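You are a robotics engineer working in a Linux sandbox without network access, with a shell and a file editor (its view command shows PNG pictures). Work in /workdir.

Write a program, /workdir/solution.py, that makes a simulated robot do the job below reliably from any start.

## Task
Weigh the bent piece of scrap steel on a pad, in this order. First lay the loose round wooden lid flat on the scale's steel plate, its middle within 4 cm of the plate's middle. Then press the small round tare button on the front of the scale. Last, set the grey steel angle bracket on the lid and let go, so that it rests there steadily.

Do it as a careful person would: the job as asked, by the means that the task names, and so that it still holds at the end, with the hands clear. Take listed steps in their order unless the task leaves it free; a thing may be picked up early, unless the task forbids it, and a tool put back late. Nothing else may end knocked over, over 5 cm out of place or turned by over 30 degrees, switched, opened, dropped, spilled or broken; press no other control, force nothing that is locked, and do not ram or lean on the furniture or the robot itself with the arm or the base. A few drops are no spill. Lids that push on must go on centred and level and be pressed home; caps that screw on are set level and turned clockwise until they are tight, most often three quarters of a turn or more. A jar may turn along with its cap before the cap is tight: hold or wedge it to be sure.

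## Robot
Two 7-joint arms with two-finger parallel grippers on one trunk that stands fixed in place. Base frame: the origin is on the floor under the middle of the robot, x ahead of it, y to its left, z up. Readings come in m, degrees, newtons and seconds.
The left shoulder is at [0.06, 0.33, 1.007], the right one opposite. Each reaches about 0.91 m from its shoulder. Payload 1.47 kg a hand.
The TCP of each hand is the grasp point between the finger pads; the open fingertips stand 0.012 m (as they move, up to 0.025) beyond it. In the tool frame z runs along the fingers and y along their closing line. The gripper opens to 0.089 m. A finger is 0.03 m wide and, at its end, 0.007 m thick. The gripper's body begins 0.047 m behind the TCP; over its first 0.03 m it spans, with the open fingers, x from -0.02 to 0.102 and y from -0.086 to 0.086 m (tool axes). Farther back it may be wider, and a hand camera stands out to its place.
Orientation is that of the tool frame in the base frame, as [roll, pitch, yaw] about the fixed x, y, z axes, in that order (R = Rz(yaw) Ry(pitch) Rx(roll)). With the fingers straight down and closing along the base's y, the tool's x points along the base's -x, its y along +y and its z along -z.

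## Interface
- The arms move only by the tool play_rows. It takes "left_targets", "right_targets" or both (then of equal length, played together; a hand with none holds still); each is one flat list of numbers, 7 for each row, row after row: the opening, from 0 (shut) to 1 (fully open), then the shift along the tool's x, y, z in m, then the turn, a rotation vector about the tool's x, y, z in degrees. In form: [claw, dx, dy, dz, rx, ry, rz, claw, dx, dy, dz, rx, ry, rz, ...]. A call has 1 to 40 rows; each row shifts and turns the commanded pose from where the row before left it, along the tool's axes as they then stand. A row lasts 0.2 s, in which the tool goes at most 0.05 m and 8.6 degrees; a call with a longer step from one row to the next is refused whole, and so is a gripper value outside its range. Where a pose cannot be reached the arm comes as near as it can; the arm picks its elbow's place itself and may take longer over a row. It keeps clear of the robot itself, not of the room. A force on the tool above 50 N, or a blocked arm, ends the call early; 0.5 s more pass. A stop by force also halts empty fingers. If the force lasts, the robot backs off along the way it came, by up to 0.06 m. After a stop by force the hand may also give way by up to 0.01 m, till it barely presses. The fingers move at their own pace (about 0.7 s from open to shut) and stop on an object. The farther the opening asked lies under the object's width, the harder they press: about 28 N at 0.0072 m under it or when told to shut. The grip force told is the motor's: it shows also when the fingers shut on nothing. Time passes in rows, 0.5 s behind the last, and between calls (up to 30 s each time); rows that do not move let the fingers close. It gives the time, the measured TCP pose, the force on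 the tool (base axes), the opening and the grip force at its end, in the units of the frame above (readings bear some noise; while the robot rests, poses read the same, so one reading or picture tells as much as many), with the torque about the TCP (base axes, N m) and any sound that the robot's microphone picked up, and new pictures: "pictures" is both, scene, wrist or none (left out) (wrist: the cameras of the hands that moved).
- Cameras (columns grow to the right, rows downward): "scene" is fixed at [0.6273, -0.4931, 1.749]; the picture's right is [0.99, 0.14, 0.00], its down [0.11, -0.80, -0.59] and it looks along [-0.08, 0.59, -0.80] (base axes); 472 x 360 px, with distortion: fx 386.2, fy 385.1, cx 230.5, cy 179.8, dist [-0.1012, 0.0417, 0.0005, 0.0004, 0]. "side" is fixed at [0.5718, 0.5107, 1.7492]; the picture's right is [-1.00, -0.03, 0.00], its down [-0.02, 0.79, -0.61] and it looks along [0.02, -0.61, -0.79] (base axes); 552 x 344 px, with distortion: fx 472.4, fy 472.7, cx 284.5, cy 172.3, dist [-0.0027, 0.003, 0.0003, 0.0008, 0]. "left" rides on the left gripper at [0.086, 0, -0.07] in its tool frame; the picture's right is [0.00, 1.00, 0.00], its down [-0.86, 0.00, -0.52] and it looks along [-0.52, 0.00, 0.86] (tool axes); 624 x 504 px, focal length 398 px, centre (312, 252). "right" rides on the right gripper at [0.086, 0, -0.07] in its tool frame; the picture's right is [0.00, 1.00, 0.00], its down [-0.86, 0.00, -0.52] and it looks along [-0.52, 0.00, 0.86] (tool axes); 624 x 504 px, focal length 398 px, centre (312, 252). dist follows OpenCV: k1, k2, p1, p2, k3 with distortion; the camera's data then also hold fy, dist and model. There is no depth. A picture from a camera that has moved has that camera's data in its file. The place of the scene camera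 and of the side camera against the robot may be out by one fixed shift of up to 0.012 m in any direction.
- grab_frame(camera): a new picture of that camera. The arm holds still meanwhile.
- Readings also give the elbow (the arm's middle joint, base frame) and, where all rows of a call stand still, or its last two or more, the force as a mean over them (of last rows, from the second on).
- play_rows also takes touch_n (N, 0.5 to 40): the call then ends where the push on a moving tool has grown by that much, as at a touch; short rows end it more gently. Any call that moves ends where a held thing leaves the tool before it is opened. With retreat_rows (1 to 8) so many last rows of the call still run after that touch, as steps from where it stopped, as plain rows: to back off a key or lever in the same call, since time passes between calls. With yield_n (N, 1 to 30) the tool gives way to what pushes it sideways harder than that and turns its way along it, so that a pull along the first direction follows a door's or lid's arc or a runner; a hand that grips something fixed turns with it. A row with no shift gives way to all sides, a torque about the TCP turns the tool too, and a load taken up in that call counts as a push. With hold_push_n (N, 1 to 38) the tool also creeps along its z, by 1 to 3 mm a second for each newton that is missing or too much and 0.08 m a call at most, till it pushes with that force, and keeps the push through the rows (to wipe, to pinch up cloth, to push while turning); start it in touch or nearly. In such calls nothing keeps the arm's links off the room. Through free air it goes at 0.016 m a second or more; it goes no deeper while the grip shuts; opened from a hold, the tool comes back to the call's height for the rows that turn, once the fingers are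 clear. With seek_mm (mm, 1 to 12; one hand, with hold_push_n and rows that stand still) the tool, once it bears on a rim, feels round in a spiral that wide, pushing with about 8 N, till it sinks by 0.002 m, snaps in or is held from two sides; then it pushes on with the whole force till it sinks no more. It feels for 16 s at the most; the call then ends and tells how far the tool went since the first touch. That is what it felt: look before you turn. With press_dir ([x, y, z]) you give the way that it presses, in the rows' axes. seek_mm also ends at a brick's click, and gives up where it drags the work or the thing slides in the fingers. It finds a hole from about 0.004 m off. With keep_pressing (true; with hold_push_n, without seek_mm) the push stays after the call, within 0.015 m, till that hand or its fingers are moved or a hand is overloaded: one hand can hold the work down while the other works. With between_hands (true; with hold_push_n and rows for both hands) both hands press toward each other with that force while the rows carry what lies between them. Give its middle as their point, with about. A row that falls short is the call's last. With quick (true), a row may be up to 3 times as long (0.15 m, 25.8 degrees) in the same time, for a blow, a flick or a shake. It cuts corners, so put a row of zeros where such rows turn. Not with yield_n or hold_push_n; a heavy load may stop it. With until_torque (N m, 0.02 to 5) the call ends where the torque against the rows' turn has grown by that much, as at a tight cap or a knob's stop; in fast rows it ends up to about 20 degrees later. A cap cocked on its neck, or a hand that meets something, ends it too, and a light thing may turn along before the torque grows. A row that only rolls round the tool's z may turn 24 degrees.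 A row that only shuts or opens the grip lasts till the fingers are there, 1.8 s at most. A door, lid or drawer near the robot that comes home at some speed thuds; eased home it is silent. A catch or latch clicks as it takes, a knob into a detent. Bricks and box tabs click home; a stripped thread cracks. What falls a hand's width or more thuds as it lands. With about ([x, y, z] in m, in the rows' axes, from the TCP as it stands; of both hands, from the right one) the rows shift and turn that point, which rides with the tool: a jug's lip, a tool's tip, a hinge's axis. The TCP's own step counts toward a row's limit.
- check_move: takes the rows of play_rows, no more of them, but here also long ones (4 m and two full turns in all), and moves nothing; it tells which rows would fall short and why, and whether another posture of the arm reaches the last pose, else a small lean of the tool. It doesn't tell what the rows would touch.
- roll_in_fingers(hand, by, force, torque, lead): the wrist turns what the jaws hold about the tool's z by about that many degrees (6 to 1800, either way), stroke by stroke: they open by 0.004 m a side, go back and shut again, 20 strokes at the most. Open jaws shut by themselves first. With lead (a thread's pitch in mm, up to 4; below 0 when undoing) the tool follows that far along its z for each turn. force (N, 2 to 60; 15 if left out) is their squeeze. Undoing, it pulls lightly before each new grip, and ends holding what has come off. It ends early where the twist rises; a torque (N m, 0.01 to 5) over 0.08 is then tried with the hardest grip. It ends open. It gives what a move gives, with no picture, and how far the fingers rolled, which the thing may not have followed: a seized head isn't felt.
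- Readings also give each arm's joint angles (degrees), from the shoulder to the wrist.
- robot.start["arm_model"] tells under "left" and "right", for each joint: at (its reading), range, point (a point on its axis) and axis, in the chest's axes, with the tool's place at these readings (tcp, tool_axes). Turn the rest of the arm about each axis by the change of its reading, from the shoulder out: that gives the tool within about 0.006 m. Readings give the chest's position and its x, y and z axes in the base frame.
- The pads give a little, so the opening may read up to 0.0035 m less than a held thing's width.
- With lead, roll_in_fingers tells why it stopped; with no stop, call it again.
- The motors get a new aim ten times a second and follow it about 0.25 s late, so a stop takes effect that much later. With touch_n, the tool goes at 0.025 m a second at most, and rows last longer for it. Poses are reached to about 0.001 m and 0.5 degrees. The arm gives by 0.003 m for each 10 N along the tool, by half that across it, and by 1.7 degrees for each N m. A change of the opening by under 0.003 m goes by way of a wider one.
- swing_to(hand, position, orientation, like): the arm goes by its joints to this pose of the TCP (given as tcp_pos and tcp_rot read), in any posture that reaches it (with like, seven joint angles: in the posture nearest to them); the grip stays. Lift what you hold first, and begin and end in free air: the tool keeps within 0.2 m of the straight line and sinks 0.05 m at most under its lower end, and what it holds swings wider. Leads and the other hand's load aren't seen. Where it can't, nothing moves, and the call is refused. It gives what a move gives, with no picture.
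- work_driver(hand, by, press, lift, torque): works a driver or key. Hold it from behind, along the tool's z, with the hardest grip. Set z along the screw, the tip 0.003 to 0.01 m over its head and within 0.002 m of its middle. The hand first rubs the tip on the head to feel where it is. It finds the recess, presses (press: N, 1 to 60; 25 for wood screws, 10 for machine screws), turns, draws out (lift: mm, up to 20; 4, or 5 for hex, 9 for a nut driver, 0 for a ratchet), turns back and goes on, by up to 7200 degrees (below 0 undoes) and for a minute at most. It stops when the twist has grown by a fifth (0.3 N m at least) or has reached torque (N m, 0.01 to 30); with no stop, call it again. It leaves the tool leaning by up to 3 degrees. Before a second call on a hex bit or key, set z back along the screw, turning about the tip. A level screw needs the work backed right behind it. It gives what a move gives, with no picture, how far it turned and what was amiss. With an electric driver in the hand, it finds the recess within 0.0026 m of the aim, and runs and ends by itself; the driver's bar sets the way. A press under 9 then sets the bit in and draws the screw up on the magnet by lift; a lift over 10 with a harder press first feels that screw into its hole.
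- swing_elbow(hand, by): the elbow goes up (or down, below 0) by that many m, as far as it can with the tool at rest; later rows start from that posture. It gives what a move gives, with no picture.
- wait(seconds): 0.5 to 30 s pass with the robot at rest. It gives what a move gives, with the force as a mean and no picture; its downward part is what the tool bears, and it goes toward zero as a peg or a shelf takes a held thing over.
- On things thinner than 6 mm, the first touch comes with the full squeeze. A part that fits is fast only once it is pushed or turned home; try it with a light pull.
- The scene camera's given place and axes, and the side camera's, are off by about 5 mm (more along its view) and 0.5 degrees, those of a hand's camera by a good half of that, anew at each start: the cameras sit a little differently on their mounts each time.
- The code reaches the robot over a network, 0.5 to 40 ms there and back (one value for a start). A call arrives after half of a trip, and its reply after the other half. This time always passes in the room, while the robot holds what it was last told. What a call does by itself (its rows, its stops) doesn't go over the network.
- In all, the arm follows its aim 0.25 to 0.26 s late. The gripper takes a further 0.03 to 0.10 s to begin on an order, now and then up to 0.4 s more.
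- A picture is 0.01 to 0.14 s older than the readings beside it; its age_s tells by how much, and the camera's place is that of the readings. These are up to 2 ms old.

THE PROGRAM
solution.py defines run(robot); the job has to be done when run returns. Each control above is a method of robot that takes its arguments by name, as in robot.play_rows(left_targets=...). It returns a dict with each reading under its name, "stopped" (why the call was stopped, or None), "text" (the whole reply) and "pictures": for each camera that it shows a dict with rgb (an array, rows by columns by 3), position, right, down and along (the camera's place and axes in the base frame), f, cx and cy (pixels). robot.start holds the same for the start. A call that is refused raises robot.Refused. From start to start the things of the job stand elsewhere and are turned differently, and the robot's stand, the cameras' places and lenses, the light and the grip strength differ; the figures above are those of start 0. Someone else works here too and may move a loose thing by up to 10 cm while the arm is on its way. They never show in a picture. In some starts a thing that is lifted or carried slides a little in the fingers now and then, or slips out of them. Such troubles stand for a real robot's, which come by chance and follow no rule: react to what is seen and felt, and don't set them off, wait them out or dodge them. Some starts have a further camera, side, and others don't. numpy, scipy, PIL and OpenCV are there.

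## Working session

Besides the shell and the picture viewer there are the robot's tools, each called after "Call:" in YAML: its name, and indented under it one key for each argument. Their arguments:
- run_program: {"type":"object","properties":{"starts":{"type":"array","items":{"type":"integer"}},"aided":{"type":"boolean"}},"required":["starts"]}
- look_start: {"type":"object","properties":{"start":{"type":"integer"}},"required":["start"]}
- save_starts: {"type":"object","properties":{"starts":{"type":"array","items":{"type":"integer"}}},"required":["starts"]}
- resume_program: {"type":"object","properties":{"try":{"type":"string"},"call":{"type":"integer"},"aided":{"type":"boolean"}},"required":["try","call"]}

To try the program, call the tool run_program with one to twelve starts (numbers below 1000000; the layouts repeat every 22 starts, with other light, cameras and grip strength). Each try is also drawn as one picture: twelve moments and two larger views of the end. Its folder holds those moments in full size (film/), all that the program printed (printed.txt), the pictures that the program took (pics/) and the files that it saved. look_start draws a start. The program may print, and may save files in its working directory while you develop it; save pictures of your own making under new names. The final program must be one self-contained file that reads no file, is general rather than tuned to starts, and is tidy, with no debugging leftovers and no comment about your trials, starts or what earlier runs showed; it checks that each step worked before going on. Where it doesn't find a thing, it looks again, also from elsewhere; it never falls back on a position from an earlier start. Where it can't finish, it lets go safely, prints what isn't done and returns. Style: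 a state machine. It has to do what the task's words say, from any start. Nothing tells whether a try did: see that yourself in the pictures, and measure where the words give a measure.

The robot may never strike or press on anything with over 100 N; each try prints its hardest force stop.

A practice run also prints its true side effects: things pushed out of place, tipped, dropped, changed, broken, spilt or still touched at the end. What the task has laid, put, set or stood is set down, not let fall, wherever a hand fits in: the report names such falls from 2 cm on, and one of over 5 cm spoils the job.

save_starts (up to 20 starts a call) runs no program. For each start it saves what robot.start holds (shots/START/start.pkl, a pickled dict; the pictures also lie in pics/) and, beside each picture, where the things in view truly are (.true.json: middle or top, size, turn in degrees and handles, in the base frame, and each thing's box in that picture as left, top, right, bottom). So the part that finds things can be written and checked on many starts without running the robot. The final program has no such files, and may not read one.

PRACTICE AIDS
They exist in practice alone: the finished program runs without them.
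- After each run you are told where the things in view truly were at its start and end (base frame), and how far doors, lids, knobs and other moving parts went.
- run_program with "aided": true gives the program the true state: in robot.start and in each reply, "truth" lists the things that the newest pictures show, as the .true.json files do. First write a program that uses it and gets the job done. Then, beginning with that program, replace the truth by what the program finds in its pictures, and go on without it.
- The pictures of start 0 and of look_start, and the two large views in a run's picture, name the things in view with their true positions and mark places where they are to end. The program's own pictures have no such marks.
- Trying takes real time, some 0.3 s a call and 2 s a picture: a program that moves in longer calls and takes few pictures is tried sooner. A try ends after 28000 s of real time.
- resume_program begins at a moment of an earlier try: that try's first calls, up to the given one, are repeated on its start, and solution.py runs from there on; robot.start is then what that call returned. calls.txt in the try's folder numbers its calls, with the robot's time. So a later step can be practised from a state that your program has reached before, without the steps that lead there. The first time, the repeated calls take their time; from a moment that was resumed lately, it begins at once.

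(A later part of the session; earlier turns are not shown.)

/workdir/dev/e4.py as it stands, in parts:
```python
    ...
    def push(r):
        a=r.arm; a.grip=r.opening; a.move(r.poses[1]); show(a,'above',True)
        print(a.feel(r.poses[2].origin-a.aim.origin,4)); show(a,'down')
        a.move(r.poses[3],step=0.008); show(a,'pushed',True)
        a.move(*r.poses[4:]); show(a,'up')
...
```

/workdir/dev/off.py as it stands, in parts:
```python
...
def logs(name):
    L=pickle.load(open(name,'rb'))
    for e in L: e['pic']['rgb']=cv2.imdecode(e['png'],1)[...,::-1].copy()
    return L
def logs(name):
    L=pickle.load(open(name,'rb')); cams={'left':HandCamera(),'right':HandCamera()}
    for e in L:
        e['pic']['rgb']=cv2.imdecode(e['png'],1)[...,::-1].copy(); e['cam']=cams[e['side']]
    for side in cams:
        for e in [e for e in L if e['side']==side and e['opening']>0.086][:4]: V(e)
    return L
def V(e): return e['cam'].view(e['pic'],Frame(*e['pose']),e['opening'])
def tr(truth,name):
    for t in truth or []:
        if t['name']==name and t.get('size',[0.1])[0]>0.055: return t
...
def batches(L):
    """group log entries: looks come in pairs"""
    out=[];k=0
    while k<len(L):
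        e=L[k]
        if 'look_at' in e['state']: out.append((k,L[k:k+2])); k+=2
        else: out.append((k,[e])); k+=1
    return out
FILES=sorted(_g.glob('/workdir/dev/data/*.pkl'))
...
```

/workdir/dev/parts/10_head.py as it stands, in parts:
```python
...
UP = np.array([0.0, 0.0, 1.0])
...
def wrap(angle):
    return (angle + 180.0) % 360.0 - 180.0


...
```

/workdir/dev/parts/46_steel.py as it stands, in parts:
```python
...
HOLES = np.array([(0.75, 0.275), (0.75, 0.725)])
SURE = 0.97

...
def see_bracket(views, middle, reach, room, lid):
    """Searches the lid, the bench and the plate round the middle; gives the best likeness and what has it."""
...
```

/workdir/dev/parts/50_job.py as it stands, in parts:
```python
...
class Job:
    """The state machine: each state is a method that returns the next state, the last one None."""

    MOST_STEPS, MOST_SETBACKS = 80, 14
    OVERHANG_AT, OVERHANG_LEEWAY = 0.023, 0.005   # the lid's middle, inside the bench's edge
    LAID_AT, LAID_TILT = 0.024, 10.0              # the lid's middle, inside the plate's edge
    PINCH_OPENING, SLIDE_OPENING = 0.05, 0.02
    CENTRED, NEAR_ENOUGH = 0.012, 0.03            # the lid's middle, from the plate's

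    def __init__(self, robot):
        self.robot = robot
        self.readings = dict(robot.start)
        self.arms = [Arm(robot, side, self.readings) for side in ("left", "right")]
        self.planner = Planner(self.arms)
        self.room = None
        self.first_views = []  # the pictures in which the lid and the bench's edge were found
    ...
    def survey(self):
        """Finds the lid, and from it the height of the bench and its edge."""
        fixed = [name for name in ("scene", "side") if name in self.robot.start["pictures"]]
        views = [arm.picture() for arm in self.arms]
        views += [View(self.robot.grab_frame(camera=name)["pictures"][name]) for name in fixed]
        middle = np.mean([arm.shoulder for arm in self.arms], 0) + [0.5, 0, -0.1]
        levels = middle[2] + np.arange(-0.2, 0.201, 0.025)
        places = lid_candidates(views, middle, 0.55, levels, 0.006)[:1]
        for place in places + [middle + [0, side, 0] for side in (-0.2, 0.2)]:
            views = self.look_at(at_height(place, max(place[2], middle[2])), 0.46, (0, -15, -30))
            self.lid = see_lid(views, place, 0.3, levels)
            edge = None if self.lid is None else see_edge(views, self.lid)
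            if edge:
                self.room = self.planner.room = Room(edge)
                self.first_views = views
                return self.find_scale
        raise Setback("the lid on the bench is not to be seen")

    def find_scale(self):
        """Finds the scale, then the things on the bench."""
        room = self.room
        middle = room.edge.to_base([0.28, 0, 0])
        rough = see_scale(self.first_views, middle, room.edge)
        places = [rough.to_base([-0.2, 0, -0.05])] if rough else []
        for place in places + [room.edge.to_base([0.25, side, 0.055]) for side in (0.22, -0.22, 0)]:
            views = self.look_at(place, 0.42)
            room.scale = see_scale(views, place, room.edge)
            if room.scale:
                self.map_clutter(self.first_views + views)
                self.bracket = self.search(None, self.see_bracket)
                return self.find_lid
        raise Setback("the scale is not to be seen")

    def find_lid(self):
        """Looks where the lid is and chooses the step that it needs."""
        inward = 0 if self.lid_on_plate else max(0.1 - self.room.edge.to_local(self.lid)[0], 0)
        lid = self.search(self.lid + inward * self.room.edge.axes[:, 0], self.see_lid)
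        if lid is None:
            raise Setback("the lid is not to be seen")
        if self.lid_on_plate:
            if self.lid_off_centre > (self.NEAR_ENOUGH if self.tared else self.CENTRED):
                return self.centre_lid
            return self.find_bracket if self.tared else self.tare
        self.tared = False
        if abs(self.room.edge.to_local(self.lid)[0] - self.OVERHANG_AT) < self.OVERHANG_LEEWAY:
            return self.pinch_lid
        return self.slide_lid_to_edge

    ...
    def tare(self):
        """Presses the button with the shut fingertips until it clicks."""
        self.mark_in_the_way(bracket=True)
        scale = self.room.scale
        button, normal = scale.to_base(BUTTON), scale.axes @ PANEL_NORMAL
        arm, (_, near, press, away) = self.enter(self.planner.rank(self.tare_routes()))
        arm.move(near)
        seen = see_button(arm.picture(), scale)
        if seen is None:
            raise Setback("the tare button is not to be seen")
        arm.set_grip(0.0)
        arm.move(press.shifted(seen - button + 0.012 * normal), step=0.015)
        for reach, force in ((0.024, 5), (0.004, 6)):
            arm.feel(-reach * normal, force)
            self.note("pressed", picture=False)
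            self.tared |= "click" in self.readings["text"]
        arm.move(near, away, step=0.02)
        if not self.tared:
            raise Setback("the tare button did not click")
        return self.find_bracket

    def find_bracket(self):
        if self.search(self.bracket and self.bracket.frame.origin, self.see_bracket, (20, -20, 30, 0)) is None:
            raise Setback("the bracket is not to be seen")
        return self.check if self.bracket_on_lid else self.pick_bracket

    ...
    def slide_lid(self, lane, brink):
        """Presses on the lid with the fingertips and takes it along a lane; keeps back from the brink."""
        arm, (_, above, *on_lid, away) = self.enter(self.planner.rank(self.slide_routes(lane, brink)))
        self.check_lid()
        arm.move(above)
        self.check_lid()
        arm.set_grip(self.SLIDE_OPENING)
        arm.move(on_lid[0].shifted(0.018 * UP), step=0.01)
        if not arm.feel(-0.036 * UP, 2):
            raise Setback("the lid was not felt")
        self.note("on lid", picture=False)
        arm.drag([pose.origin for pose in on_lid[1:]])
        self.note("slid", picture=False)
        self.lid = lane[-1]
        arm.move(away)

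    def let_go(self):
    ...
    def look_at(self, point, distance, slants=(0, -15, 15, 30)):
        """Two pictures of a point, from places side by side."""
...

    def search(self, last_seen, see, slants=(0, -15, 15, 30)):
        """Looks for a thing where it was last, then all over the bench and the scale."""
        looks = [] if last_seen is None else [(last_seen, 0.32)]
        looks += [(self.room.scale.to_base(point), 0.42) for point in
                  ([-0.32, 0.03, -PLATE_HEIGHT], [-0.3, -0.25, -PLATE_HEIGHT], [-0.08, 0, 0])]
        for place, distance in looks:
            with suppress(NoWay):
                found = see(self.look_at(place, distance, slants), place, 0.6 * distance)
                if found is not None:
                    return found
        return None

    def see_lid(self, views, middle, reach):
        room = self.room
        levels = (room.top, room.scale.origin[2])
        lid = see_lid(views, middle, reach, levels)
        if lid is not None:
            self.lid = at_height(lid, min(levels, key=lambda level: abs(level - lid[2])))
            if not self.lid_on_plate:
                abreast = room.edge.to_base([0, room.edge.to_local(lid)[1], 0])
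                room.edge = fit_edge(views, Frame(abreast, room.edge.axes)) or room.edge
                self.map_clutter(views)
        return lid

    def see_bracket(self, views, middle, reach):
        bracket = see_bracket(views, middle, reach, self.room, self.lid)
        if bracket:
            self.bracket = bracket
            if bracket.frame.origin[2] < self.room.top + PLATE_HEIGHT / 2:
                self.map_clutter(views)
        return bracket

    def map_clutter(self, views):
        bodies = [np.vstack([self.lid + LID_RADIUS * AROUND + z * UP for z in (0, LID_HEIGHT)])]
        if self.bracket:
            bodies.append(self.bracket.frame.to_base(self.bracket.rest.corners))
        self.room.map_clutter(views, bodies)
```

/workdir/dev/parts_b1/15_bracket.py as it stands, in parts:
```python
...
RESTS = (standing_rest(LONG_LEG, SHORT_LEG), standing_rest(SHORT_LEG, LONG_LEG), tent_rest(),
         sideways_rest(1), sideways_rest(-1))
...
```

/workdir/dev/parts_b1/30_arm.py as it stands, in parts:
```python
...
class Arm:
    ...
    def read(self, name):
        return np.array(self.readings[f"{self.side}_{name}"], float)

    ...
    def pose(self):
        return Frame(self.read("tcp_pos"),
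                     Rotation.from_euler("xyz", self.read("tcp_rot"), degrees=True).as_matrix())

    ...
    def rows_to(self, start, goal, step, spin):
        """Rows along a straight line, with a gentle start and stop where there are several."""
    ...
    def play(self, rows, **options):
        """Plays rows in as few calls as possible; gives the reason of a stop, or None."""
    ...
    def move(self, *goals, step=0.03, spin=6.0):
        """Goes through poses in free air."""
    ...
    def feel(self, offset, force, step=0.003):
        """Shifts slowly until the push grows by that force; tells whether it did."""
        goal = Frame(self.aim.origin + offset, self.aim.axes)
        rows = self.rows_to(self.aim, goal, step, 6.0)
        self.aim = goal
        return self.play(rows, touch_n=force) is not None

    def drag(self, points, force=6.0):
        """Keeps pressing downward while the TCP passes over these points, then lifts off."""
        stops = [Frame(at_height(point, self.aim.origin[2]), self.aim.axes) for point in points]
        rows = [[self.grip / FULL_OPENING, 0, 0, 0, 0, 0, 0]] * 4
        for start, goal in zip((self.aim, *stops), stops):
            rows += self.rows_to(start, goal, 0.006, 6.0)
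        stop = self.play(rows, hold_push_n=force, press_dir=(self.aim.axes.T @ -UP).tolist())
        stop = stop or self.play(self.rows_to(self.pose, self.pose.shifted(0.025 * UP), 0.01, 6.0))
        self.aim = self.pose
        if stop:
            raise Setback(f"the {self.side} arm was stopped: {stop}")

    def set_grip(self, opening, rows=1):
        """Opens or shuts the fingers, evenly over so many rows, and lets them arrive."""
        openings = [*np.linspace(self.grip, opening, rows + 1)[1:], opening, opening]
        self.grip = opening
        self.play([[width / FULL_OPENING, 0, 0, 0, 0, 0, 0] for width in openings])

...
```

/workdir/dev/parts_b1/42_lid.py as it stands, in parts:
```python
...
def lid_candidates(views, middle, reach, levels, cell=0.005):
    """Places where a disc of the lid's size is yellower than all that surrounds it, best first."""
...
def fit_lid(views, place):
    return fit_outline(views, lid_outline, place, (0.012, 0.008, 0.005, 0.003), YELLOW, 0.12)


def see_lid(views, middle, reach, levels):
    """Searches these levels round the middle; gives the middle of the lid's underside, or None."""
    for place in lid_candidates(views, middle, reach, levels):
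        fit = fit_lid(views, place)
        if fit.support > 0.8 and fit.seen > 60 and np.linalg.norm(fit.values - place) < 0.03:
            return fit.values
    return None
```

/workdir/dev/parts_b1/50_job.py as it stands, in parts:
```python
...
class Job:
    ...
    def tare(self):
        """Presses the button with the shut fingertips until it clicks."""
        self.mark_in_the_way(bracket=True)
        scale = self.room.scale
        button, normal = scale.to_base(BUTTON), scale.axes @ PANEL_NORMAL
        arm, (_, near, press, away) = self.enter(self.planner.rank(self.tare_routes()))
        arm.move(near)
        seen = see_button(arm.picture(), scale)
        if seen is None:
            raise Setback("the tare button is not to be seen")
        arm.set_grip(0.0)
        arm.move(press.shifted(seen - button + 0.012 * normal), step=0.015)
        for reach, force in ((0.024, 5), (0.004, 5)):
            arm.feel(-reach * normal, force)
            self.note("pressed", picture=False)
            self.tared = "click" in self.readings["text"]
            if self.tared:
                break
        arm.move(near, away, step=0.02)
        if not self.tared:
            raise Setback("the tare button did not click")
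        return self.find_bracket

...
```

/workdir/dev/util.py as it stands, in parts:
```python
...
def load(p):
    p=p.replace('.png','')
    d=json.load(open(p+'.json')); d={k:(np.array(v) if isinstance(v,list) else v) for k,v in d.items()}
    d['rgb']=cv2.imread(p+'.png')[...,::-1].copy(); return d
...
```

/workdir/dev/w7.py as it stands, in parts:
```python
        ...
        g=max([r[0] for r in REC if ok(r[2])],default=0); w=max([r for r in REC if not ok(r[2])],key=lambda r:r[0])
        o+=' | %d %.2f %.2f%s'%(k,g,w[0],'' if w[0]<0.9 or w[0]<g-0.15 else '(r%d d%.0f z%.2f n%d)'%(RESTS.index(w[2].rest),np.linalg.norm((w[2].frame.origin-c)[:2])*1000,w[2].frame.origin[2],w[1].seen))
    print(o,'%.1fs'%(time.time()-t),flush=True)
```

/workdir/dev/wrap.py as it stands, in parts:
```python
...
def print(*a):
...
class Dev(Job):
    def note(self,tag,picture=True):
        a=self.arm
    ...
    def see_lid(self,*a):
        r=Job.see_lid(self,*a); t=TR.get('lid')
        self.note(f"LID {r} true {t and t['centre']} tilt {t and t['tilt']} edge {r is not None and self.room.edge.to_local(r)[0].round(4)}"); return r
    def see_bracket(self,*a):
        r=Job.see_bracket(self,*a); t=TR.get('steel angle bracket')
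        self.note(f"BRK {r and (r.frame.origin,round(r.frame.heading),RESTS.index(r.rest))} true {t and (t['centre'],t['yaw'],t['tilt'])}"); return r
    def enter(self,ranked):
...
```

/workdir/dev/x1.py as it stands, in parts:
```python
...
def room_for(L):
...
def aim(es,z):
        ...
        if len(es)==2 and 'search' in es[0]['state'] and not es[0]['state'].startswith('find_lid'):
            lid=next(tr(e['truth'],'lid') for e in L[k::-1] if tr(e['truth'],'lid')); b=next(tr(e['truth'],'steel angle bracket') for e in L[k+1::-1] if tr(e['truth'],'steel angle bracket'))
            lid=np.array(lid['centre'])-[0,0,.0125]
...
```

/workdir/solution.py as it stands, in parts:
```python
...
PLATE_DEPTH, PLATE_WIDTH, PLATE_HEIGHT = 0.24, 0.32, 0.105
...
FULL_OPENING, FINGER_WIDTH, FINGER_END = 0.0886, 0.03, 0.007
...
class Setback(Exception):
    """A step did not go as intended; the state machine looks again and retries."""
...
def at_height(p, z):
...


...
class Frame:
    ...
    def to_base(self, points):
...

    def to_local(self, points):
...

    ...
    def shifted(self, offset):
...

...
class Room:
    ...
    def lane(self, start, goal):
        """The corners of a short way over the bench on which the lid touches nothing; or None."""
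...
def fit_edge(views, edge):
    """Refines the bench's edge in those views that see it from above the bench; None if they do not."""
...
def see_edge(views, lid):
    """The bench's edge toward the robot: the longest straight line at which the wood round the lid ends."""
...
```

```bash
cd /workdir/dev; cat > x3.py <<'E'
from x1 import *
import off
lk=likeness; REC=[]
def spy(views,steel,fit,b):
    q=lk(views,steel,fit,b); REC.append((q,fit,b)); return q
off.likeness=spy
for f in FILES[int(sys.argv[1])::2]:
    L=logs(f); R=room_for(L); o=f[-7:-4]
    lid=next(tr(e['truth'],'lid') for e in L if tr(e['truth'],'lid')); lid=np.array(lid['centre'])-[0,0,.0125]
    for k,B in batches(L):
        st=B[0]['state']
        T=next((tr(b['truth'],'steel angle bracket') for b in B if tr(b['truth'],'steel angle bracket')),None)
        if len(B)<2 or not T or not(st.startswith(('find_bracket','survey','find_scale/search'))): continue
        c=np.array(T['centre'])-0.0225*UP; vv=[V(b) for b in B]; REC.clear()
        l=lid if not st.startswith('find_br') else np.array(next(tr(e['truth'],'lid') for e in L[k+1::-1] if tr(e['truth'],'lid'))['centre'])-[0,0,.0125]
        mid=aim(B,c[2])
        if abs(mid-c)[:2].max()>0.24: continue
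        sc,br=see_bracket(vv,mid,0.25,R,l)
        ok=lambda b:b.rest is RESTS[0] and np.linalg.norm(b.frame.origin-c)<0.008 and abs(wrap(b.frame.heading-T['yaw']))<8
        g=max([r[0] for r in REC if ok(r[2])],default=0); w=max([r for r in REC if not ok(r[2])],key=lambda r:r[0])
        o+=' | %d %.2f %.2f%s'%(k,g,w[0],'' if w[0]<0.9 or w[0]<g-0.15 else '(r%d d%.0f z%.2f n%d)'%(RESTS.index(w[2].rest),np.linalg.norm((w[2].frame.origin-c)[:2])*1000,w[2].frame.origin[2],w[1].seen))
    print(o,flush=True)
E
export OMP_NUM_THREADS=1 OPENBLAS_NUM_THREADS=1; (python3 x3.py 0 > o0.txt 2>&1 & python3 x3.py 1 > o1.txt 2>&1; wait); cat o0.txt o1.txt
```

```text
rt2 | 0 1.17 0.91 | 2 1.14 0.89 | 22 1.21 0.93 | 30 1.19 0.92
111 | 2 1.12 0.82 | 21 1.23 0.89 | 29 1.28 0.92
113 | 2 0.97 0.75 | 21 1.16 0.88 | 29 1.24 0.98
115 | 2 1.14 0.87
117 | 2 1.25 0.84 | 21 1.16 0.92 | 29 1.29 1.00
119 | 2 1.19 0.90
121 | 2 1.12 0.77 | 21 1.23 1.00 | 29 1.19 0.94
123 | 2 1.19 0.86 | 21 1.24 0.94 | 29 1.29 1.01
125 | 2 1.03 1.00(r2 d6 z0.90 n78) | 21 1.24 0.99 | 29 1.28 0.94
127 | 2 1.21 0.79 | 21 1.27 0.89 | 29 1.27 0.90
129 | 2 1.25 0.95 | 21 1.24 0.92 | 29 1.29 0.96
131 | 2 1.09 0.89 | 21 1.21 0.93 | 29 1.25 0.95
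199 | 6 1.24 0.88 | 22 1.27 0.98 | 27 1.22 0.95
202 | 6 1.14 0.88 | 22 1.21 0.91 | 27 1.30 0.93
204 | 6 1.22 0.92 | 22 1.27 1.00 | 27 1.21 0.92
110 | 2 1.01 0.80
112 | 0 1.15 0.89 | 2 1.22 0.98 | 21 1.25 0.92 | 29 1.22 0.90
114 | 2 1.16 0.87
116 | 2 1.09 0.95(r1 d3 z0.90 n143) | 21 1.23 0.97 | 29 1.26 0.91
118 | 2 1.21 0.90
120 | 2 1.20 0.90
122 | 0 0.91 0.83 | 2 1.11 0.87 | 21 1.17 1.02 | 29 1.24 0.97
124 | 2 1.11 0.84 | 21 1.22 0.97 | 29 1.23 0.95
126 | 2 1.05 0.89 | 21 1.26 0.97 | 29 1.27 0.95
128 | 2 1.26 1.02 | 21 1.25 0.88 | 29 1.29 0.89
130 | 2 1.24 0.96 | 21 1.24 0.82 | 29 1.29 0.98
141 | 2 1.23 0.87 | 21 1.21 0.89 | 29 1.24 0.96
200 | 2 1.12 0.89 | 6 1.12 0.84 | 8 1.07 0.93(r1 d10 z0.90 n89) | 26 1.02 0.88 | 28 1.26 0.85 | 33 1.29 0.98
203 | 6 1.24 0.99 | 22 1.24 0.98 | 27 1.29 0.99
205 | 6 1.24 0.89 | 22 1.12 0.94 | 27 1.28 0.91
```

```bash
cd /workdir/dev; python3 - <<'E'
def rep(a,b,n=1):
    global s
    assert s.count(a)>=1,a
    s=s.replace(a,b) if n==0 else s.replace(a,b,n)
p='parts/30_arm.py'; s=open(p).read()
a=s.index('    def drag('); b=s.index('    def set_grip(')
s=s[:a]+'''    def press(self, way, force, points=()):
        """Keeps pushing that way with this force, first at rest, then while the TCP passes over these points."""
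        stops = [Frame(at_height(point, self.aim.origin[2]), self.aim.axes) for point in points]
        rows = [[self.grip / FULL_OPENING, 0, 0, 0, 0, 0, 0]] * 4
        for start, goal in zip((self.aim, *stops), stops):
            rows += self.rows_to(start, goal, 0.006, 6.0)
        stop = self.play(rows, hold_push_n=force, press_dir=(self.aim.axes.T @ way).tolist())
        self.aim = self.pose
        if stop:
            raise Setback(f"the {self.side} arm was stopped: {stop}")

'''+s[b:]
open(p,'w').write(s)
p='parts/50_job.py'; s=open(p).read()
rep('''        arm.drag([pose.origin for pose in on_lid[1:]])
        self.note("slid", picture=False)
        self.lid = lane[-1]
        arm.move(away)
''','''        arm.press(-UP, 6, [pose.origin for pose in on_lid[1:]])
        self.note("slid", picture=False)
        self.lid = lane[-1]
        arm.move(arm.aim.shifted(0.025 * UP), away)
''')
rep('''        for reach, force in ((0.024, 5), (0.004, 6)):
            arm.feel(-reach * normal, force)
            self.note("pressed", picture=False)
            self.tared |= "click" in self.readings["text"]
''','''        if not arm.feel(-0.024 * normal, 5):
            raise Setback("the tare button was not felt")
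        heard = self.readings["text"]
        arm.press(-normal, 9)
        self.note("pressed", picture=False)
        self.tared = "click" in heard + self.readings["text"]
''')
a=s.index('    def search('); b=s.index('    def map_clutter(self, views):')
s=s[:a]+'''    def search(self, last_seen, see, slants=(0, -15, 15, 30)):
        """Looks for a thing where it was last, then all over the bench and the scale; tells whether it is seen.

        see(views, middle, reach) gives whether it is sure, and else a place that is worth a closer look, or None.
        """
        looks = [] if last_seen is None else [(last_seen, self.CLOSE_LOOK)]
        looks += [(self.room.scale.to_base(point), self.WIDE_LOOK) for point in
                  ([-0.32, 0.03, -PLATE_HEIGHT], [-0.3, -0.25, -PLATE_HEIGHT], [-0.08, 0, 0])]
        for place, distance in looks:
            with suppress(NoWay):
                for distance in (distance, self.CLOSE_LOOK):
                    sure, place = see(self.look_at(place, distance, slants), place, 0.6 * distance)
                    if sure:
                        return True
                    self.unlucky.append(self.entry)
                    if place is None:
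                        break
        return False

    def see_lid(self, views, middle, reach):
        room = self.room
        levels = (room.top, room.scale.origin[2])
        sure, lid = see_lid(views, middle, reach, levels)
        if sure:
            self.lid = at_height(lid, min(levels, key=lambda level: abs(level - lid[2])))
            if not self.lid_on_plate:
                abreast = room.edge.to_base([0, room.edge.to_local(lid)[1], 0])
                room.edge = fit_edge(views, Frame(abreast, room.edge.axes)) or room.edge
                self.map_clutter(views)
        return sure, lid

    def see_bracket(self, views, middle, reach):
        score, bracket = see_bracket(views, middle, reach, self.room, self.lid)
        if score > SURE:
            self.bracket = bracket
            if bracket.frame.origin[2] < self.room.top + PLATE_HEIGHT / 2:
                self.map_clutter(views)
        return score > SURE, bracket.frame.origin if score > LIKELY else None

'''+s[b:]
rep('''    CENTRED, NEAR_ENOUGH''','''    CLOSE_LOOK, WIDE_LOOK = 0.32, 0.42            # from the camera to what it looks at
    CENTRED, NEAR_ENOUGH''')
rep('''            self.lid = see_lid(views, place, 0.3, levels)
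            edge = None if self.lid is None else see_edge(views, self.lid)
            if edge:
''','''            sure, self.lid = see_lid(views, place, 0.3, levels)
            edge = sure and see_edge(views, self.lid)
            if edge:
''')
rep("self.look_at(place, 0.42)","self.look_at(place, self.WIDE_LOOK)")
rep("                self.bracket = self.search(None, self.see_bracket)\n","                self.search(None, self.see_bracket)\n")
rep('''        lid = self.search(self.lid + inward * self.room.edge.axes[:, 0], self.see_lid)
        if lid is None:
''','''        if not self.search(self.lid + inward * self.room.edge.axes[:, 0], self.see_lid):
''')
rep("        if self.search(self.bracket and self.bracket.frame.origin, self.see_bracket, (20, -20, 30, 0)) is None:","        if not self.search(self.bracket and self.bracket.frame.origin, self.see_bracket, (20, -20, 30, 0)):")
open(p,'w').write(s)
p='parts/42_lid.py'; s=open(p).read()
a=s.index('def see_lid(')
s=s[:a]+'''def see_lid(views, middle, reach, levels):
    """Searches these levels round the middle; gives whether the lid is surely seen, and its likeliest place."""
    places = lid_candidates(views, middle, reach, levels)
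    for place in places:
        fit = fit_lid(views, place)
        if fit.support > 0.8 and fit.seen > 60 and np.linalg.norm(fit.values - place) < 0.03:
            return True, fit.values
    return False, places[0] if places else None
'''
open(p,'w').write(s)
p='parts/46_steel.py'; s=open(p).read()
rep("SURE = 0.97","SURE, LIKELY = 0.97, 0.85")
open(p,'w').write(s)
p='wrap.py'; s=open(p).read()
rep('''r=Job.see_lid(self,*a); t=TR.get('lid')
        self.note(f"LID {r} true {t and t['centre']} tilt {t and t['tilt']} edge {r is not None and self.room.edge.to_local(r)[0].round(4)}"); return r''','''r=Job.see_lid(self,*a); t=TR.get('lid')
        self.note(f"LID {r} true {t and t['centre']} tilt {t and t['tilt']} edge {r[0] and self.room.edge.to_local(r[1])[0].round(4)}"); return r''')
rep('''r=Job.see_bracket(self,*a); t=TR.get('steel angle bracket')
        self.note(f"BRK {r and (r.frame.origin,round(r.frame.heading),RESTS.index(r.rest))} true''','''r=Job.see_bracket(self,*a); t=TR.get('steel angle bracket'); b=self.bracket
        self.note(f"BRK {r} {r[0] and (round(b.frame.heading),RESTS.index(b.rest))} true''')
open(p,'w').write(s)
E
cat parts/*.py wrap.py > ../solution.py; python3 -c "import ast;ast.parse(open('/workdir/solution.py').read())"
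```

```text
(no output)
```

Call:
run_program:
  starts: [206,207,208,209,210,211,212,213]

```text
start 206: the program ran to its end; ended at 229 s after 158 calls; force stops 0; side effects: none; picture: runs/019_start206/film.png
truly, at the start (base frame, m): lid middle [0.51, -0.15, 0.913], turned 90.0 degrees; sample scale pan top [0.83, 0.07, 1.005], turned -90.0 degrees; sample scale tare button middle [0.666, 0.01, 0.964], slid to -0.0 (shut 0.0, open 0.002); steel angle bracket middle [0.465, 0.198, 0.922], turned 168.0 degrees; sponge middle [0.49, 0.0, 0.916]; batch ticket middle [0.5, -0.3, 0.9], turned -94.0 degrees
truly, at the end (base frame, m): lid middle [0.829, 0.071, 1.018], turned 85.0 degrees; sample scale pan top [0.83, 0.07, 1.005], turned -90.0 degrees; sample scale tare button middle [0.666, 0.01, 0.964], slid to -0.0 (shut 0.0, open 0.002); steel angle bracket middle [0.828, 0.072, 1.053], turned 71.0 degrees
truly, parts that move: sample scale tare button slides from 0 (shut) to 2 (open) mm: -0 at the start, -0 to 2 on the way, -0 at the end; spray bottle trigger turns from 0 (shut) to 20 (open) degrees: -0 at the start, -0 to -0 on the way, -0 at the end; left sample bench drawer slides from 0 (shut) to 415 (open) mm: 0 at the start, 0 to 0 on the way, 0 at the end
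centre_lid: the left arm fell short of its aim
Done: the lid is on the plate, the scale is tared and the bracket rests on the lid.
cpu 34 mount [1.0, 1.0]

start 207: the program ran to its end; ended at 227 s after 155 calls; force stops 0; side effects: none; picture: runs/019_start207/film.png
truly, at the start (base frame, m): lid middle [0.56, -0.15, 0.913], turned 90.0 degrees; sample scale pan top [0.88, 0.07, 1.005], turned -90.0 degrees; sample scale tare button middle [0.716, 0.01, 0.964], slid to -0.0 (shut 0.0, open 0.002); steel angle bracket middle [0.624, 0.094, 0.922], turned 98.0 degrees; sponge middle [0.54, 0.0, 0.916]; batch ticket middle [0.55, -0.3, 0.9], turned -94.0 degrees
truly, at the end (base frame, m): lid middle [0.878, 0.069, 1.018], turned 90.0 degrees; sample scale pan top [0.88, 0.07, 1.005], turned -90.0 degrees; sample scale tare button middle [0.716, 0.01, 0.964], slid to -0.0 (shut 0.0, open 0.002); steel angle bracket middle [0.88, 0.069, 1.053], turned 73.0 degrees
truly, parts that move: sample scale tare button slides from 0 (shut) to 2 (open) mm: -0 at the start, -0 to 2 on the way, -0 at the end; spray bottle trigger turns from 0 (shut) to 20 (open) degrees: -0 at the start, -0 to -0 on the way, -0 at the end; left sample bench drawer slides from 0 (shut) to 415 (open) mm: 0 at the start, 0 to 0 on the way, 0 at the end
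centre_lid: the left arm fell short of its aim
Done: the lid is on the plate, the scale is tared and the bracket rests on the lid.
cpu 32 mount [1.0, 0.97]

start 208: the program ran to its end; ended at 236 s after 156 calls; force stops 0; side effects: none; picture: runs/019_start208/film.png
truly, at the start (base frame, m): lid middle [0.51, -0.15, 0.913], turned 90.0 degrees; sample scale pan top [0.83, 0.07, 1.005], turned -90.0 degrees; sample scale tare button middle [0.666, 0.01, 0.964], slid to -0.0 (shut 0.0, open 0.002); steel angle bracket middle [0.553, 0.155, 0.922], turned -16.0 degrees; sponge middle [0.49, 0.0, 0.916]; batch ticket middle [0.5, -0.3, 0.9], turned -94.0 degrees
truly, at the end (base frame, m): lid middle [0.826, 0.074, 1.018], turned 91.0 degrees; sample scale pan top [0.83, 0.07, 1.005], turned -90.0 degrees; sample scale tare button middle [0.666, 0.01, 0.964], slid to -0.0 (shut 0.0, open 0.002); steel angle bracket middle [0.826, 0.073, 1.053], turned -134.0 degrees
truly, parts that move: sample scale tare button slides from 0 (shut) to 2 (open) mm: -0 at the start, -0 to 2 on the way, -0 at the end; spray bottle trigger turns from 0 (shut) to 20 (open) degrees: -0 at the start, -0 to -0 on the way, -0 at the end; left sample bench drawer slides from 0 (shut) to 415 (open) mm: 0 at the start, 0 to 0 on the way, 0 at the end
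slide_lid_to_edge: the left arm fell short of its aim
centre_lid: the left arm fell short of its aim
Done: the lid is on the plate, the scale is tared and the bracket rests on the lid.
cpu 30 mount [1.0, 0.99]

start 209: the program ran to its end; ended at 234 s after 155 calls; force stops 0; side effects: none; picture: runs/019_start209/film.png
truly, at the start (base frame, m): lid middle [0.46, -0.25, 0.913], turned 90.0 degrees; sample scale pan top [0.78, -0.03, 1.005], turned -90.0 degrees; sample scale tare button middle [0.616, -0.09, 0.964], slid to -0.0 (shut 0.0, open 0.002); steel angle bracket middle [0.359, 0.077, 0.922], turned -163.0 degrees; sponge middle [0.44, -0.1, 0.916]
truly, at the end (base frame, m): lid middle [0.779, -0.023, 1.018], turned 87.0 degrees; sample scale pan top [0.78, -0.03, 1.005], turned -90.0 degrees; sample scale tare button middle [0.616, -0.09, 0.964], slid to -0.0 (shut 0.0, open 0.002); steel angle bracket middle [0.779, -0.02, 1.053], turned 88.0 degrees; lid middle [0.62, -0.64, 1.09], turned -180.0 degrees
truly, parts that move: sample scale tare button slides from 0 (shut) to 2 (open) mm: -0 at the start, -0 to 2 on the way, -0 at the end; spray bottle trigger turns from 0 (shut) to 20 (open) degrees: -0 at the start, -0 to -0 on the way, -0 at the end; left sample bench drawer slides from 0 (shut) to 415 (open) mm: 0 at the start, 0 to 0 on the way, 0 at the end
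centre_lid: the right arm fell short of its aim
Done: the lid is on the plate, the scale is tared and the bracket rests on the lid.
cpu 35 mount [0.78, 1.0]

start 210: the program ran to its end; ended at 217 s after 152 calls; force stops 0; side effects: none; picture: runs/019_start210/film.png
truly, at the start (base frame, m): lid middle [0.502, 0.219, 0.913], turned 135.0 degrees; sample scale pan top [0.573, 0.601, 1.005], turned -45.0 degrees; sample scale tare button middle [0.5, 0.443, 0.964], slid to -0.0 (shut 0.0, open 0.002); steel angle bracket middle [0.27, 0.443, 0.922], turned 54.0 degrees; sponge middle [0.382, 0.311, 0.916]
truly, at the end (base frame, m): lid middle [0.57, 0.598, 1.018], turned 135.0 degrees; sample scale pan top [0.573, 0.601, 1.005], turned -45.0 degrees; sample scale tare button middle [0.5, 0.443, 0.964], slid to -0.0 (shut 0.0, open 0.002); steel angle bracket middle [0.572, 0.598, 1.053], turned -62.0 degrees
truly, parts that move: sample scale tare button slides from 0 (shut) to 2 (open) mm: -0 at the start, -0 to 2 on the way, -0 at the end; spray bottle trigger turns from 0 (shut) to 20 (open) degrees: -0 at the start, -0 to -0 on the way, -0 at the end; left sample bench drawer slides from 0 (shut) to 415 (open) mm: 0 at the start, 0 to 0 on the way, 0 at the end
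solution.py:1540: RuntimeWarning: invalid value encountered in arccos
  self.note(f"n={len(ranked)} best={ranked[0][0]:.1f} tilt={np.degrees(np.arccos(-ax[2,2])):.0f} w={self.route.notes.get('width')}"); return r
Done: the lid is on the plate, the scale is tared and the bracket rests on the lid.
cpu 30 mount [1.0, 0.97]

start 211: the program ran to its end; ended at 233 s after 154 calls; force stops 0; side effects: none; picture: runs/019_start211/film.png
truly, at the start (base frame, m): lid middle [0.46, -0.15, 0.913], turned 90.0 degrees; sample scale pan top [0.78, 0.07, 1.005], turned -90.0 degrees; sample scale tare button middle [0.616, 0.01, 0.964], slid to -0.0 (shut 0.0, open 0.002); steel angle bracket middle [0.38, 0.103, 0.922], turned -141.0 degrees; sponge middle [0.44, 0.0, 0.916]; batch ticket middle [0.45, -0.3, 0.9], turned -94.0 degrees; rubber stamp middle [0.68, -0.22, 0.939], turned -90.0 degrees
truly, at the end (base frame, m): lid middle [0.779, 0.071, 1.018], turned 89.0 degrees; sample scale pan top [0.78, 0.07, 1.005], turned -90.0 degrees; sample scale tare button middle [0.616, 0.01, 0.964], slid to -0.0 (shut 0.0, open 0.002); steel angle bracket middle [0.781, 0.071, 1.053], turned -110.0 degrees; lid middle [0.62, -0.54, 1.09], turned -180.0 degrees
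truly, parts that move: sample scale tare button slides from 0 (shut) to 2 (open) mm: -0 at the start, -0 to 2 on the way, -0 at the end; spray bottle trigger turns from 0 (shut) to 20 (open) degrees: -0 at the start, -0 to -0 on the way, -0 at the end; left sample bench drawer slides from 0 (shut) to 415 (open) mm: 0 at the start, 0 to 0 on the way, 0 at the end
centre_lid: the left arm fell short of its aim
Done: the lid is on the plate, the scale is tared and the bracket rests on the lid.
cpu 35 mount [1.0, 1.0]

start 212: the program ran to its end; ended at 238 s after 159 calls; force stops 0; side effects: none; picture: runs/019_start212/film.png
truly, at the start (base frame, m): lid middle [0.51, -0.2, 0.913], turned 90.0 degrees; sample scale pan top [0.83, 0.02, 1.005], turned -90.0 degrees; sample scale tare button middle [0.666, -0.04, 0.964], slid to -0.0 (shut 0.0, open 0.002); steel angle bracket middle [0.576, 0.093, 0.922], turned -17.0 degrees; sponge middle [0.49, -0.05, 0.916]; batch ticket middle [0.5, -0.35, 0.9], turned -94.0 degrees
truly, at the end (base frame, m): lid middle [0.83, 0.024, 1.018], turned 88.0 degrees; sample scale pan top [0.83, 0.02, 1.005], turned -90.0 degrees; sample scale tare button middle [0.666, -0.04, 0.964], slid to -0.0 (shut 0.0, open 0.002); steel angle bracket middle [0.833, 0.023, 1.053], turned 26.0 degrees
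truly, parts that move: sample scale tare button slides from 0 (shut) to 2 (open) mm: -0 at the start, -0 to 2 on the way, -0 at the end; spray bottle trigger turns from 0 (shut) to 20 (open) degrees: -0 at the start, -0 to -0 on the way, -0 at the end; left sample bench drawer slides from 0 (shut) to 415 (open) mm: 0 at the start, 0 to 0 on the way, 0 at the end
centre_lid: the left arm fell short of its aim
Done: the lid is on the plate, the scale is tared and the bracket rests on the lid.
cpu 33 mount [1.0, 1.0]

start 213: the program ran to its end; ended at 236 s after 154 calls; force stops 0; side effects: none; picture: runs/019_start213/film.png
truly, at the start (base frame, m): lid middle [0.46, -0.15, 0.913], turned 90.0 degrees; sample scale pan top [0.78, 0.07, 1.005], turned -90.0 degrees; sample scale tare button middle [0.616, 0.01, 0.964], slid to -0.0 (shut 0.0, open 0.002); steel angle bracket middle [0.39, 0.103, 0.922], turned -170.0 degrees; sponge middle [0.44, 0.0, 0.916]; batch ticket middle [0.45, -0.3, 0.9], turned -94.0 degrees
truly, at the end (base frame, m): lid middle [0.781, 0.07, 1.018], turned 89.0 degrees; sample scale pan top [0.78, 0.07, 1.005], turned -90.0 degrees; sample scale tare button middle [0.616, 0.01, 0.964], slid to -0.0 (shut 0.0, open 0.002); steel angle bracket middle [0.78, 0.07, 1.053], turned -110.0 degrees; lid middle [0.62, -0.54, 1.09], turned -180.0 degrees
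truly, parts that move: sample scale tare button slides from 0 (shut) to 2 (open) mm: -0 at the start, -0 to 2 on the way, -0 at the end; spray bottle trigger turns from 0 (shut) to 20 (open) degrees: -0 at the start, -0 to -0 on the way, -0 at the end; left sample bench drawer slides from 0 (shut) to 415 (open) mm: 0 at the start, 0 to 0 on the way, 0 at the end
centre_lid: the left arm fell short of its aim
Done: the lid is on the plate, the scale is tared and the bracket rests on the lid.
cpu 35 mount [1.0, 0.99]
```

```bash
cd /workdir/dev; grep -h -A2 "hold_push_n': 6" ../runs/019_start208/spy.txt | cut -c1-400; python3 - <<'E'
def rep(a,b,n=1):
    global s
    assert s.count(a)>=1,a
    s=s.replace(a,b) if n==0 else s.replace(a,b,n)
p='parts/30_arm.py'; s=open(p).read()
rep('''        """Keeps pushing that way with this force, first at rest, then while the TCP passes over these points."""''','''        """Pushes that way with this force, first at rest, then while the TCP passes over these points; lifts off.

        Gives what the robot reported of the push.
        """''')
rep('''.tolist())
        self.aim = self.pose
        if stop:
            raise Setback(f"the {self.side} arm was stopped: {stop}")

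    def set_grip''','''.tolist())
        report = self.readings["text"]
        stop = stop or self.play(self.rows_to(self.pose, self.pose.shifted(-0.025 * way), 0.01, 6.0))
        self.aim = self.pose
        if stop:
            raise Setback(f"the {self.side} arm was stopped: {stop}")
        return report

    def set_grip''')
open(p,'w').write(s)
p='parts/50_job.py'; s=open(p).read()
rep("        arm.move(arm.aim.shifted(0.025 * UP), away)\n","        arm.move(away)\n")
rep('''        heard = self.readings["text"]
        arm.press(-normal, 9)
        self.note("pressed", picture=False)
        self.tared = "click" in heard + self.readings["text"]
''','''        self.tared = "click" in self.readings["text"]
        self.tared |= "click" in arm.press(-normal, 9)
        self.note("pressed", picture=False)
''')
open(p,'w').write(s)
p='wrap.py'; s=open(p).read()
rep("np.arccos(-ax[2,2])","np.arccos(min(1,-ax[2,2]))")
open(p,'w').write(s)
E
cat parts/*.py wrap.py > ../solution.py; grep -h "check\|BRK\|n=" ../runs/019_start207/notes.txt | cut -c1-130
```

```text
play_rows {'left_targets': 24, 'hold_push_n': 6, 'press_dir': [-0.423, 0.002, 0.906]} -> 67.9 [0.4141, -0.1528, 0.9545] 0.0202 [28.0, 11.4, 27.3, 116.0, -16.9, 29.3, 19.7] []
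play_rows {'left_targets': 8} -> 70.8 [0.3839, -0.1234, 1.0868] 0.0202 [25.6, -3.7, 29.1, 109.7, -2.0, 49.3, 9.2] []
play_rows {'left_targets': 10} -> 73.3 [0.3713, -0.1109, 1.1882] 0.0202 [25.6, -5.8, 28.6, 94.9, -0.4, 65.8, 7.8] []
--
play_rows {'left_targets': 24, 'hold_push_n': 6, 'press_dir': [-0.71, -0.002, 0.705]} -> 142.8 [0.828, 0.0748, 1.0587] 0.0204 [21.3, 40.3, -4.6, 65.8, 5.5, 28.4, -3.2] []
play_rows {'left_targets': 8} -> 144.9 [0.7664, 0.0957, 1.1909] 0.0204 [22.0, 25.3, -5.2, 66.9, 3.6, 43.6, -2.2] []
swing_to {'hand': 'left', 'position': [0.764, 0.168, 1.204], 'orientation': [180.0, -46.2, -18.588], 'like': [14.976, 19.068, -3.839, 74.878, 9.448, 40.427, -11.358]} -> 146.3 [0.7638, 0.1674, 1.2035] 0.0204 [14.9, 19.1, -3.8, 74.8, 9.3, 40.6, -11.5] []
  survey/look_at/enter n=102 best=0.3 tilt=31 w=None t=11.9 right o=0.0887 F=[0.5 0.1 0.7] err=[ 0. -0.  0.] 
  find_scale/look_at/enter n=304 best=0.3 tilt=31 w=None t=25.0 left o=0.0889 F=[-0.4  0.1  0.2] err=[ 0. -1. -0.] 
  find_scale/search/look_at/enter n=439 best=0.2 tilt=31 w=None t=33.8 left o=0.0889 F=[-0.5  0.7 -1.1] err=[-0.  0.  0.] 
  find_scale/search/see_bracket BRK (np.True_, array([0.6241, 0.0926, 0.9004])) (97, 0) true None t=38.3 left o=0.0889 F=[ 0.7  0.
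  find_lid/search/look_at/enter n=580 best=0.3 tilt=31 w=None t=45.6 left o=0.0889 F=[ 0.8  0.1 -0.1] err=[ 1.  0. -0.] 
  slide_lid_to_edge/slide_lid/enter n=446 best=0.2 tilt=25 w=None t=53.0 left o=0.0889 F=[-0.5 -0.2 -0.8] err=[-0. -1. -1.] 
  slide_lid_to_edge/slide_lid/check_lid lid check 72 1.00 [0. 0. 1.] t=54.0 left o=0.0889 F=[-0.1  0.8  0.2] err=[-0. -0. -1.] 
  slide_lid_to_edge/slide_lid/check_lid lid check 40 1.00 [ 1.  1. -1.] t=57.0 left o=0.0502 F=[-0.5  0.9 -0.3] err=[-1. -1. -1.] 
  find_lid/search/look_at/enter n=593 best=0.1 tilt=31 w=None t=71.8 left o=0.0202 F=[ 0.6 -0.9  0.2] err=[1. 1. 0.] 
  pinch_lid/enter n=62 best=0.4 tilt=90 w=None t=84.1 left o=0.0888 F=[-0.3 -0.3  0.4] err=[-1. -0.  0.] 
  pinch_lid/check_lid lid check 51 0.92 [-6. -1.  3.] t=86.9 left o=0.0498 F=[-0.5  0.5  0.6] err=[ 0.  1. -1.] 
  find_lid/search/look_at/enter n=158 best=0.6 tilt=46 w=None t=116.5 left o=0.0604 F=[ 0.3 -0.3 -0.1] err=[0. 0. 0.] 
  centre_lid/slide_lid/enter n=29 best=0.6 tilt=60 w=None t=123.7 left o=0.0882 F=[-0.2  0.5  0.1] err=[-1.  0.  0.] 
  centre_lid/slide_lid/check_lid lid check 72 1.00 [ 1.  0. -2.] t=124.7 left o=0.0882 F=[ 1.  -0.1  0.2] err=[-0.  0. -0.] 
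  centre_lid/slide_lid/check_lid lid check 16 1.00 [-1.  1.  1.] t=128.0 left o=0.0503 F=[-0.5  0.   0. ] err=[1. 1. 1.] 
  find_lid/search/look_at/enter n=97 best=0.4 tilt=46 w=None t=142.6 left o=0.0196 F=[ 0.1  1.2 -0.5] err=[-0. -0. -0.] 
  tare/enter n=451 best=0.2 tilt=31 w=None t=150.6 left o=0.0886 F=[-0.5  0.   1.3] err=[-0. -0.  0.] 
  find_bracket/search/look_at/enter n=505 best=0.1 tilt=31 w=None t=165.8 left o=0.0003 F=[-0.3 -0.5  0.3] err=[ 0.  0. -0.] 
  find_bracket/search/see_bracket BRK (np.True_, array([0.6246, 0.0931, 0.9004])) (97, 0) true None t=171.7 left o=0.0887 F=[-0.3 
  pick_bracket/enter n=68 best=0.3 tilt=55 w=0.002 t=179.7 left o=0.0887 F=[-0.1  1.1 -0.3] err=[-0. -0.  0.] 
  pick_bracket/check_bracket bracket check 82 0.85 [0. 2. 0.] -0.5 t=180.8 left o=0.0887 F=[-0.8 -0.5  0.1] err=[-0. -0.  0.] 
  pick_bracket/check_bracket bracket check 61 0.93 [-0.  0.  0.] -1.4 t=183.8 left o=0.05 F=[-0.1  1.1 -0.3] err=[-0.  1. -1.] 
  set_bracket/check_lid lid check 43 0.93 [-0.  1. -1.] t=198.7 left o=0.0024 F=[-0.6  1.4 -1.3] err=[ 1. -1.  1.] 
  find_bracket/search/look_at/enter n=106 best=0.4 tilt=51 w=None t=210.6 left o=0.0315 F=[-0.3 -1.3  0.6] err=[ 0. -1.  0.] 
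  find_bracket/search/see_bracket BRK (np.True_, array([0.8807, 0.0682, 1.0304])) (72, 0) true None t=217.0 left o=0.0888 F=[-0.1 
  check/check_bracket bracket check 82 0.99 [-0. -1.  0.] 0.6 t=222.3 left o=0.0888 F=[ 0.3 -0.1 -0.1] err=[-1. -1. -1.] 
  check/check_lid lid check 72 0.94 [ 0. -0. -1.] t=223.4 left o=0.0888 F=[ 0.6  0.5 -0.5] err=[-1. -1. -1.] 
```

```bash
cd /workdir/dev; cat > x4.py <<'E'
from off import *
import sys
for f in (sys.argv[1:] or FILES):
    L=pickle.load(open(f,'rb')); o=f[-12:-4]
    for nm in ('lid','steel angle bracket','sponge','batch ticket'):
        last=None
        for e in L:
            t=tr(e['truth'],nm) if nm=='lid' else next((t for t in e['truth'] or [] if t['name']==nm),None)
            if t:
                c=np.array(t['centre'])
                if last is not None and np.linalg.norm(c-last)>0.004 and c[2]<0.93 and not(nm=='lid' and 0.09<np.linalg.norm(c-last)<0.12 and e['state'].startswith(('find_lid','pinch'))): o+=f" | {nm} {e['state']} {(c-last).round(3)}"
                last=c
    if '|' in o: print(o)
E
python3 x4.py | cut -c1-250; ls ../runs/019_start206; cat ../runs/019_start206/calls.txt | head -5
```

```text
ata/s199 | lid find_lid/search/look_at [-0.105  0.079  0.   ]
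ata/s204 | lid find_lid/search/look_at [-0.105  0.08   0.   ]
calls.txt
film
film.png
log.pkl
notes.txt
pics
printed.txt
solution.py
spy.txt
1 1.1 s wait
2 1.1 s grab_frame
3 2.2 s wait
4 2.2 s grab_frame
5 2.3 s grab_frame
```

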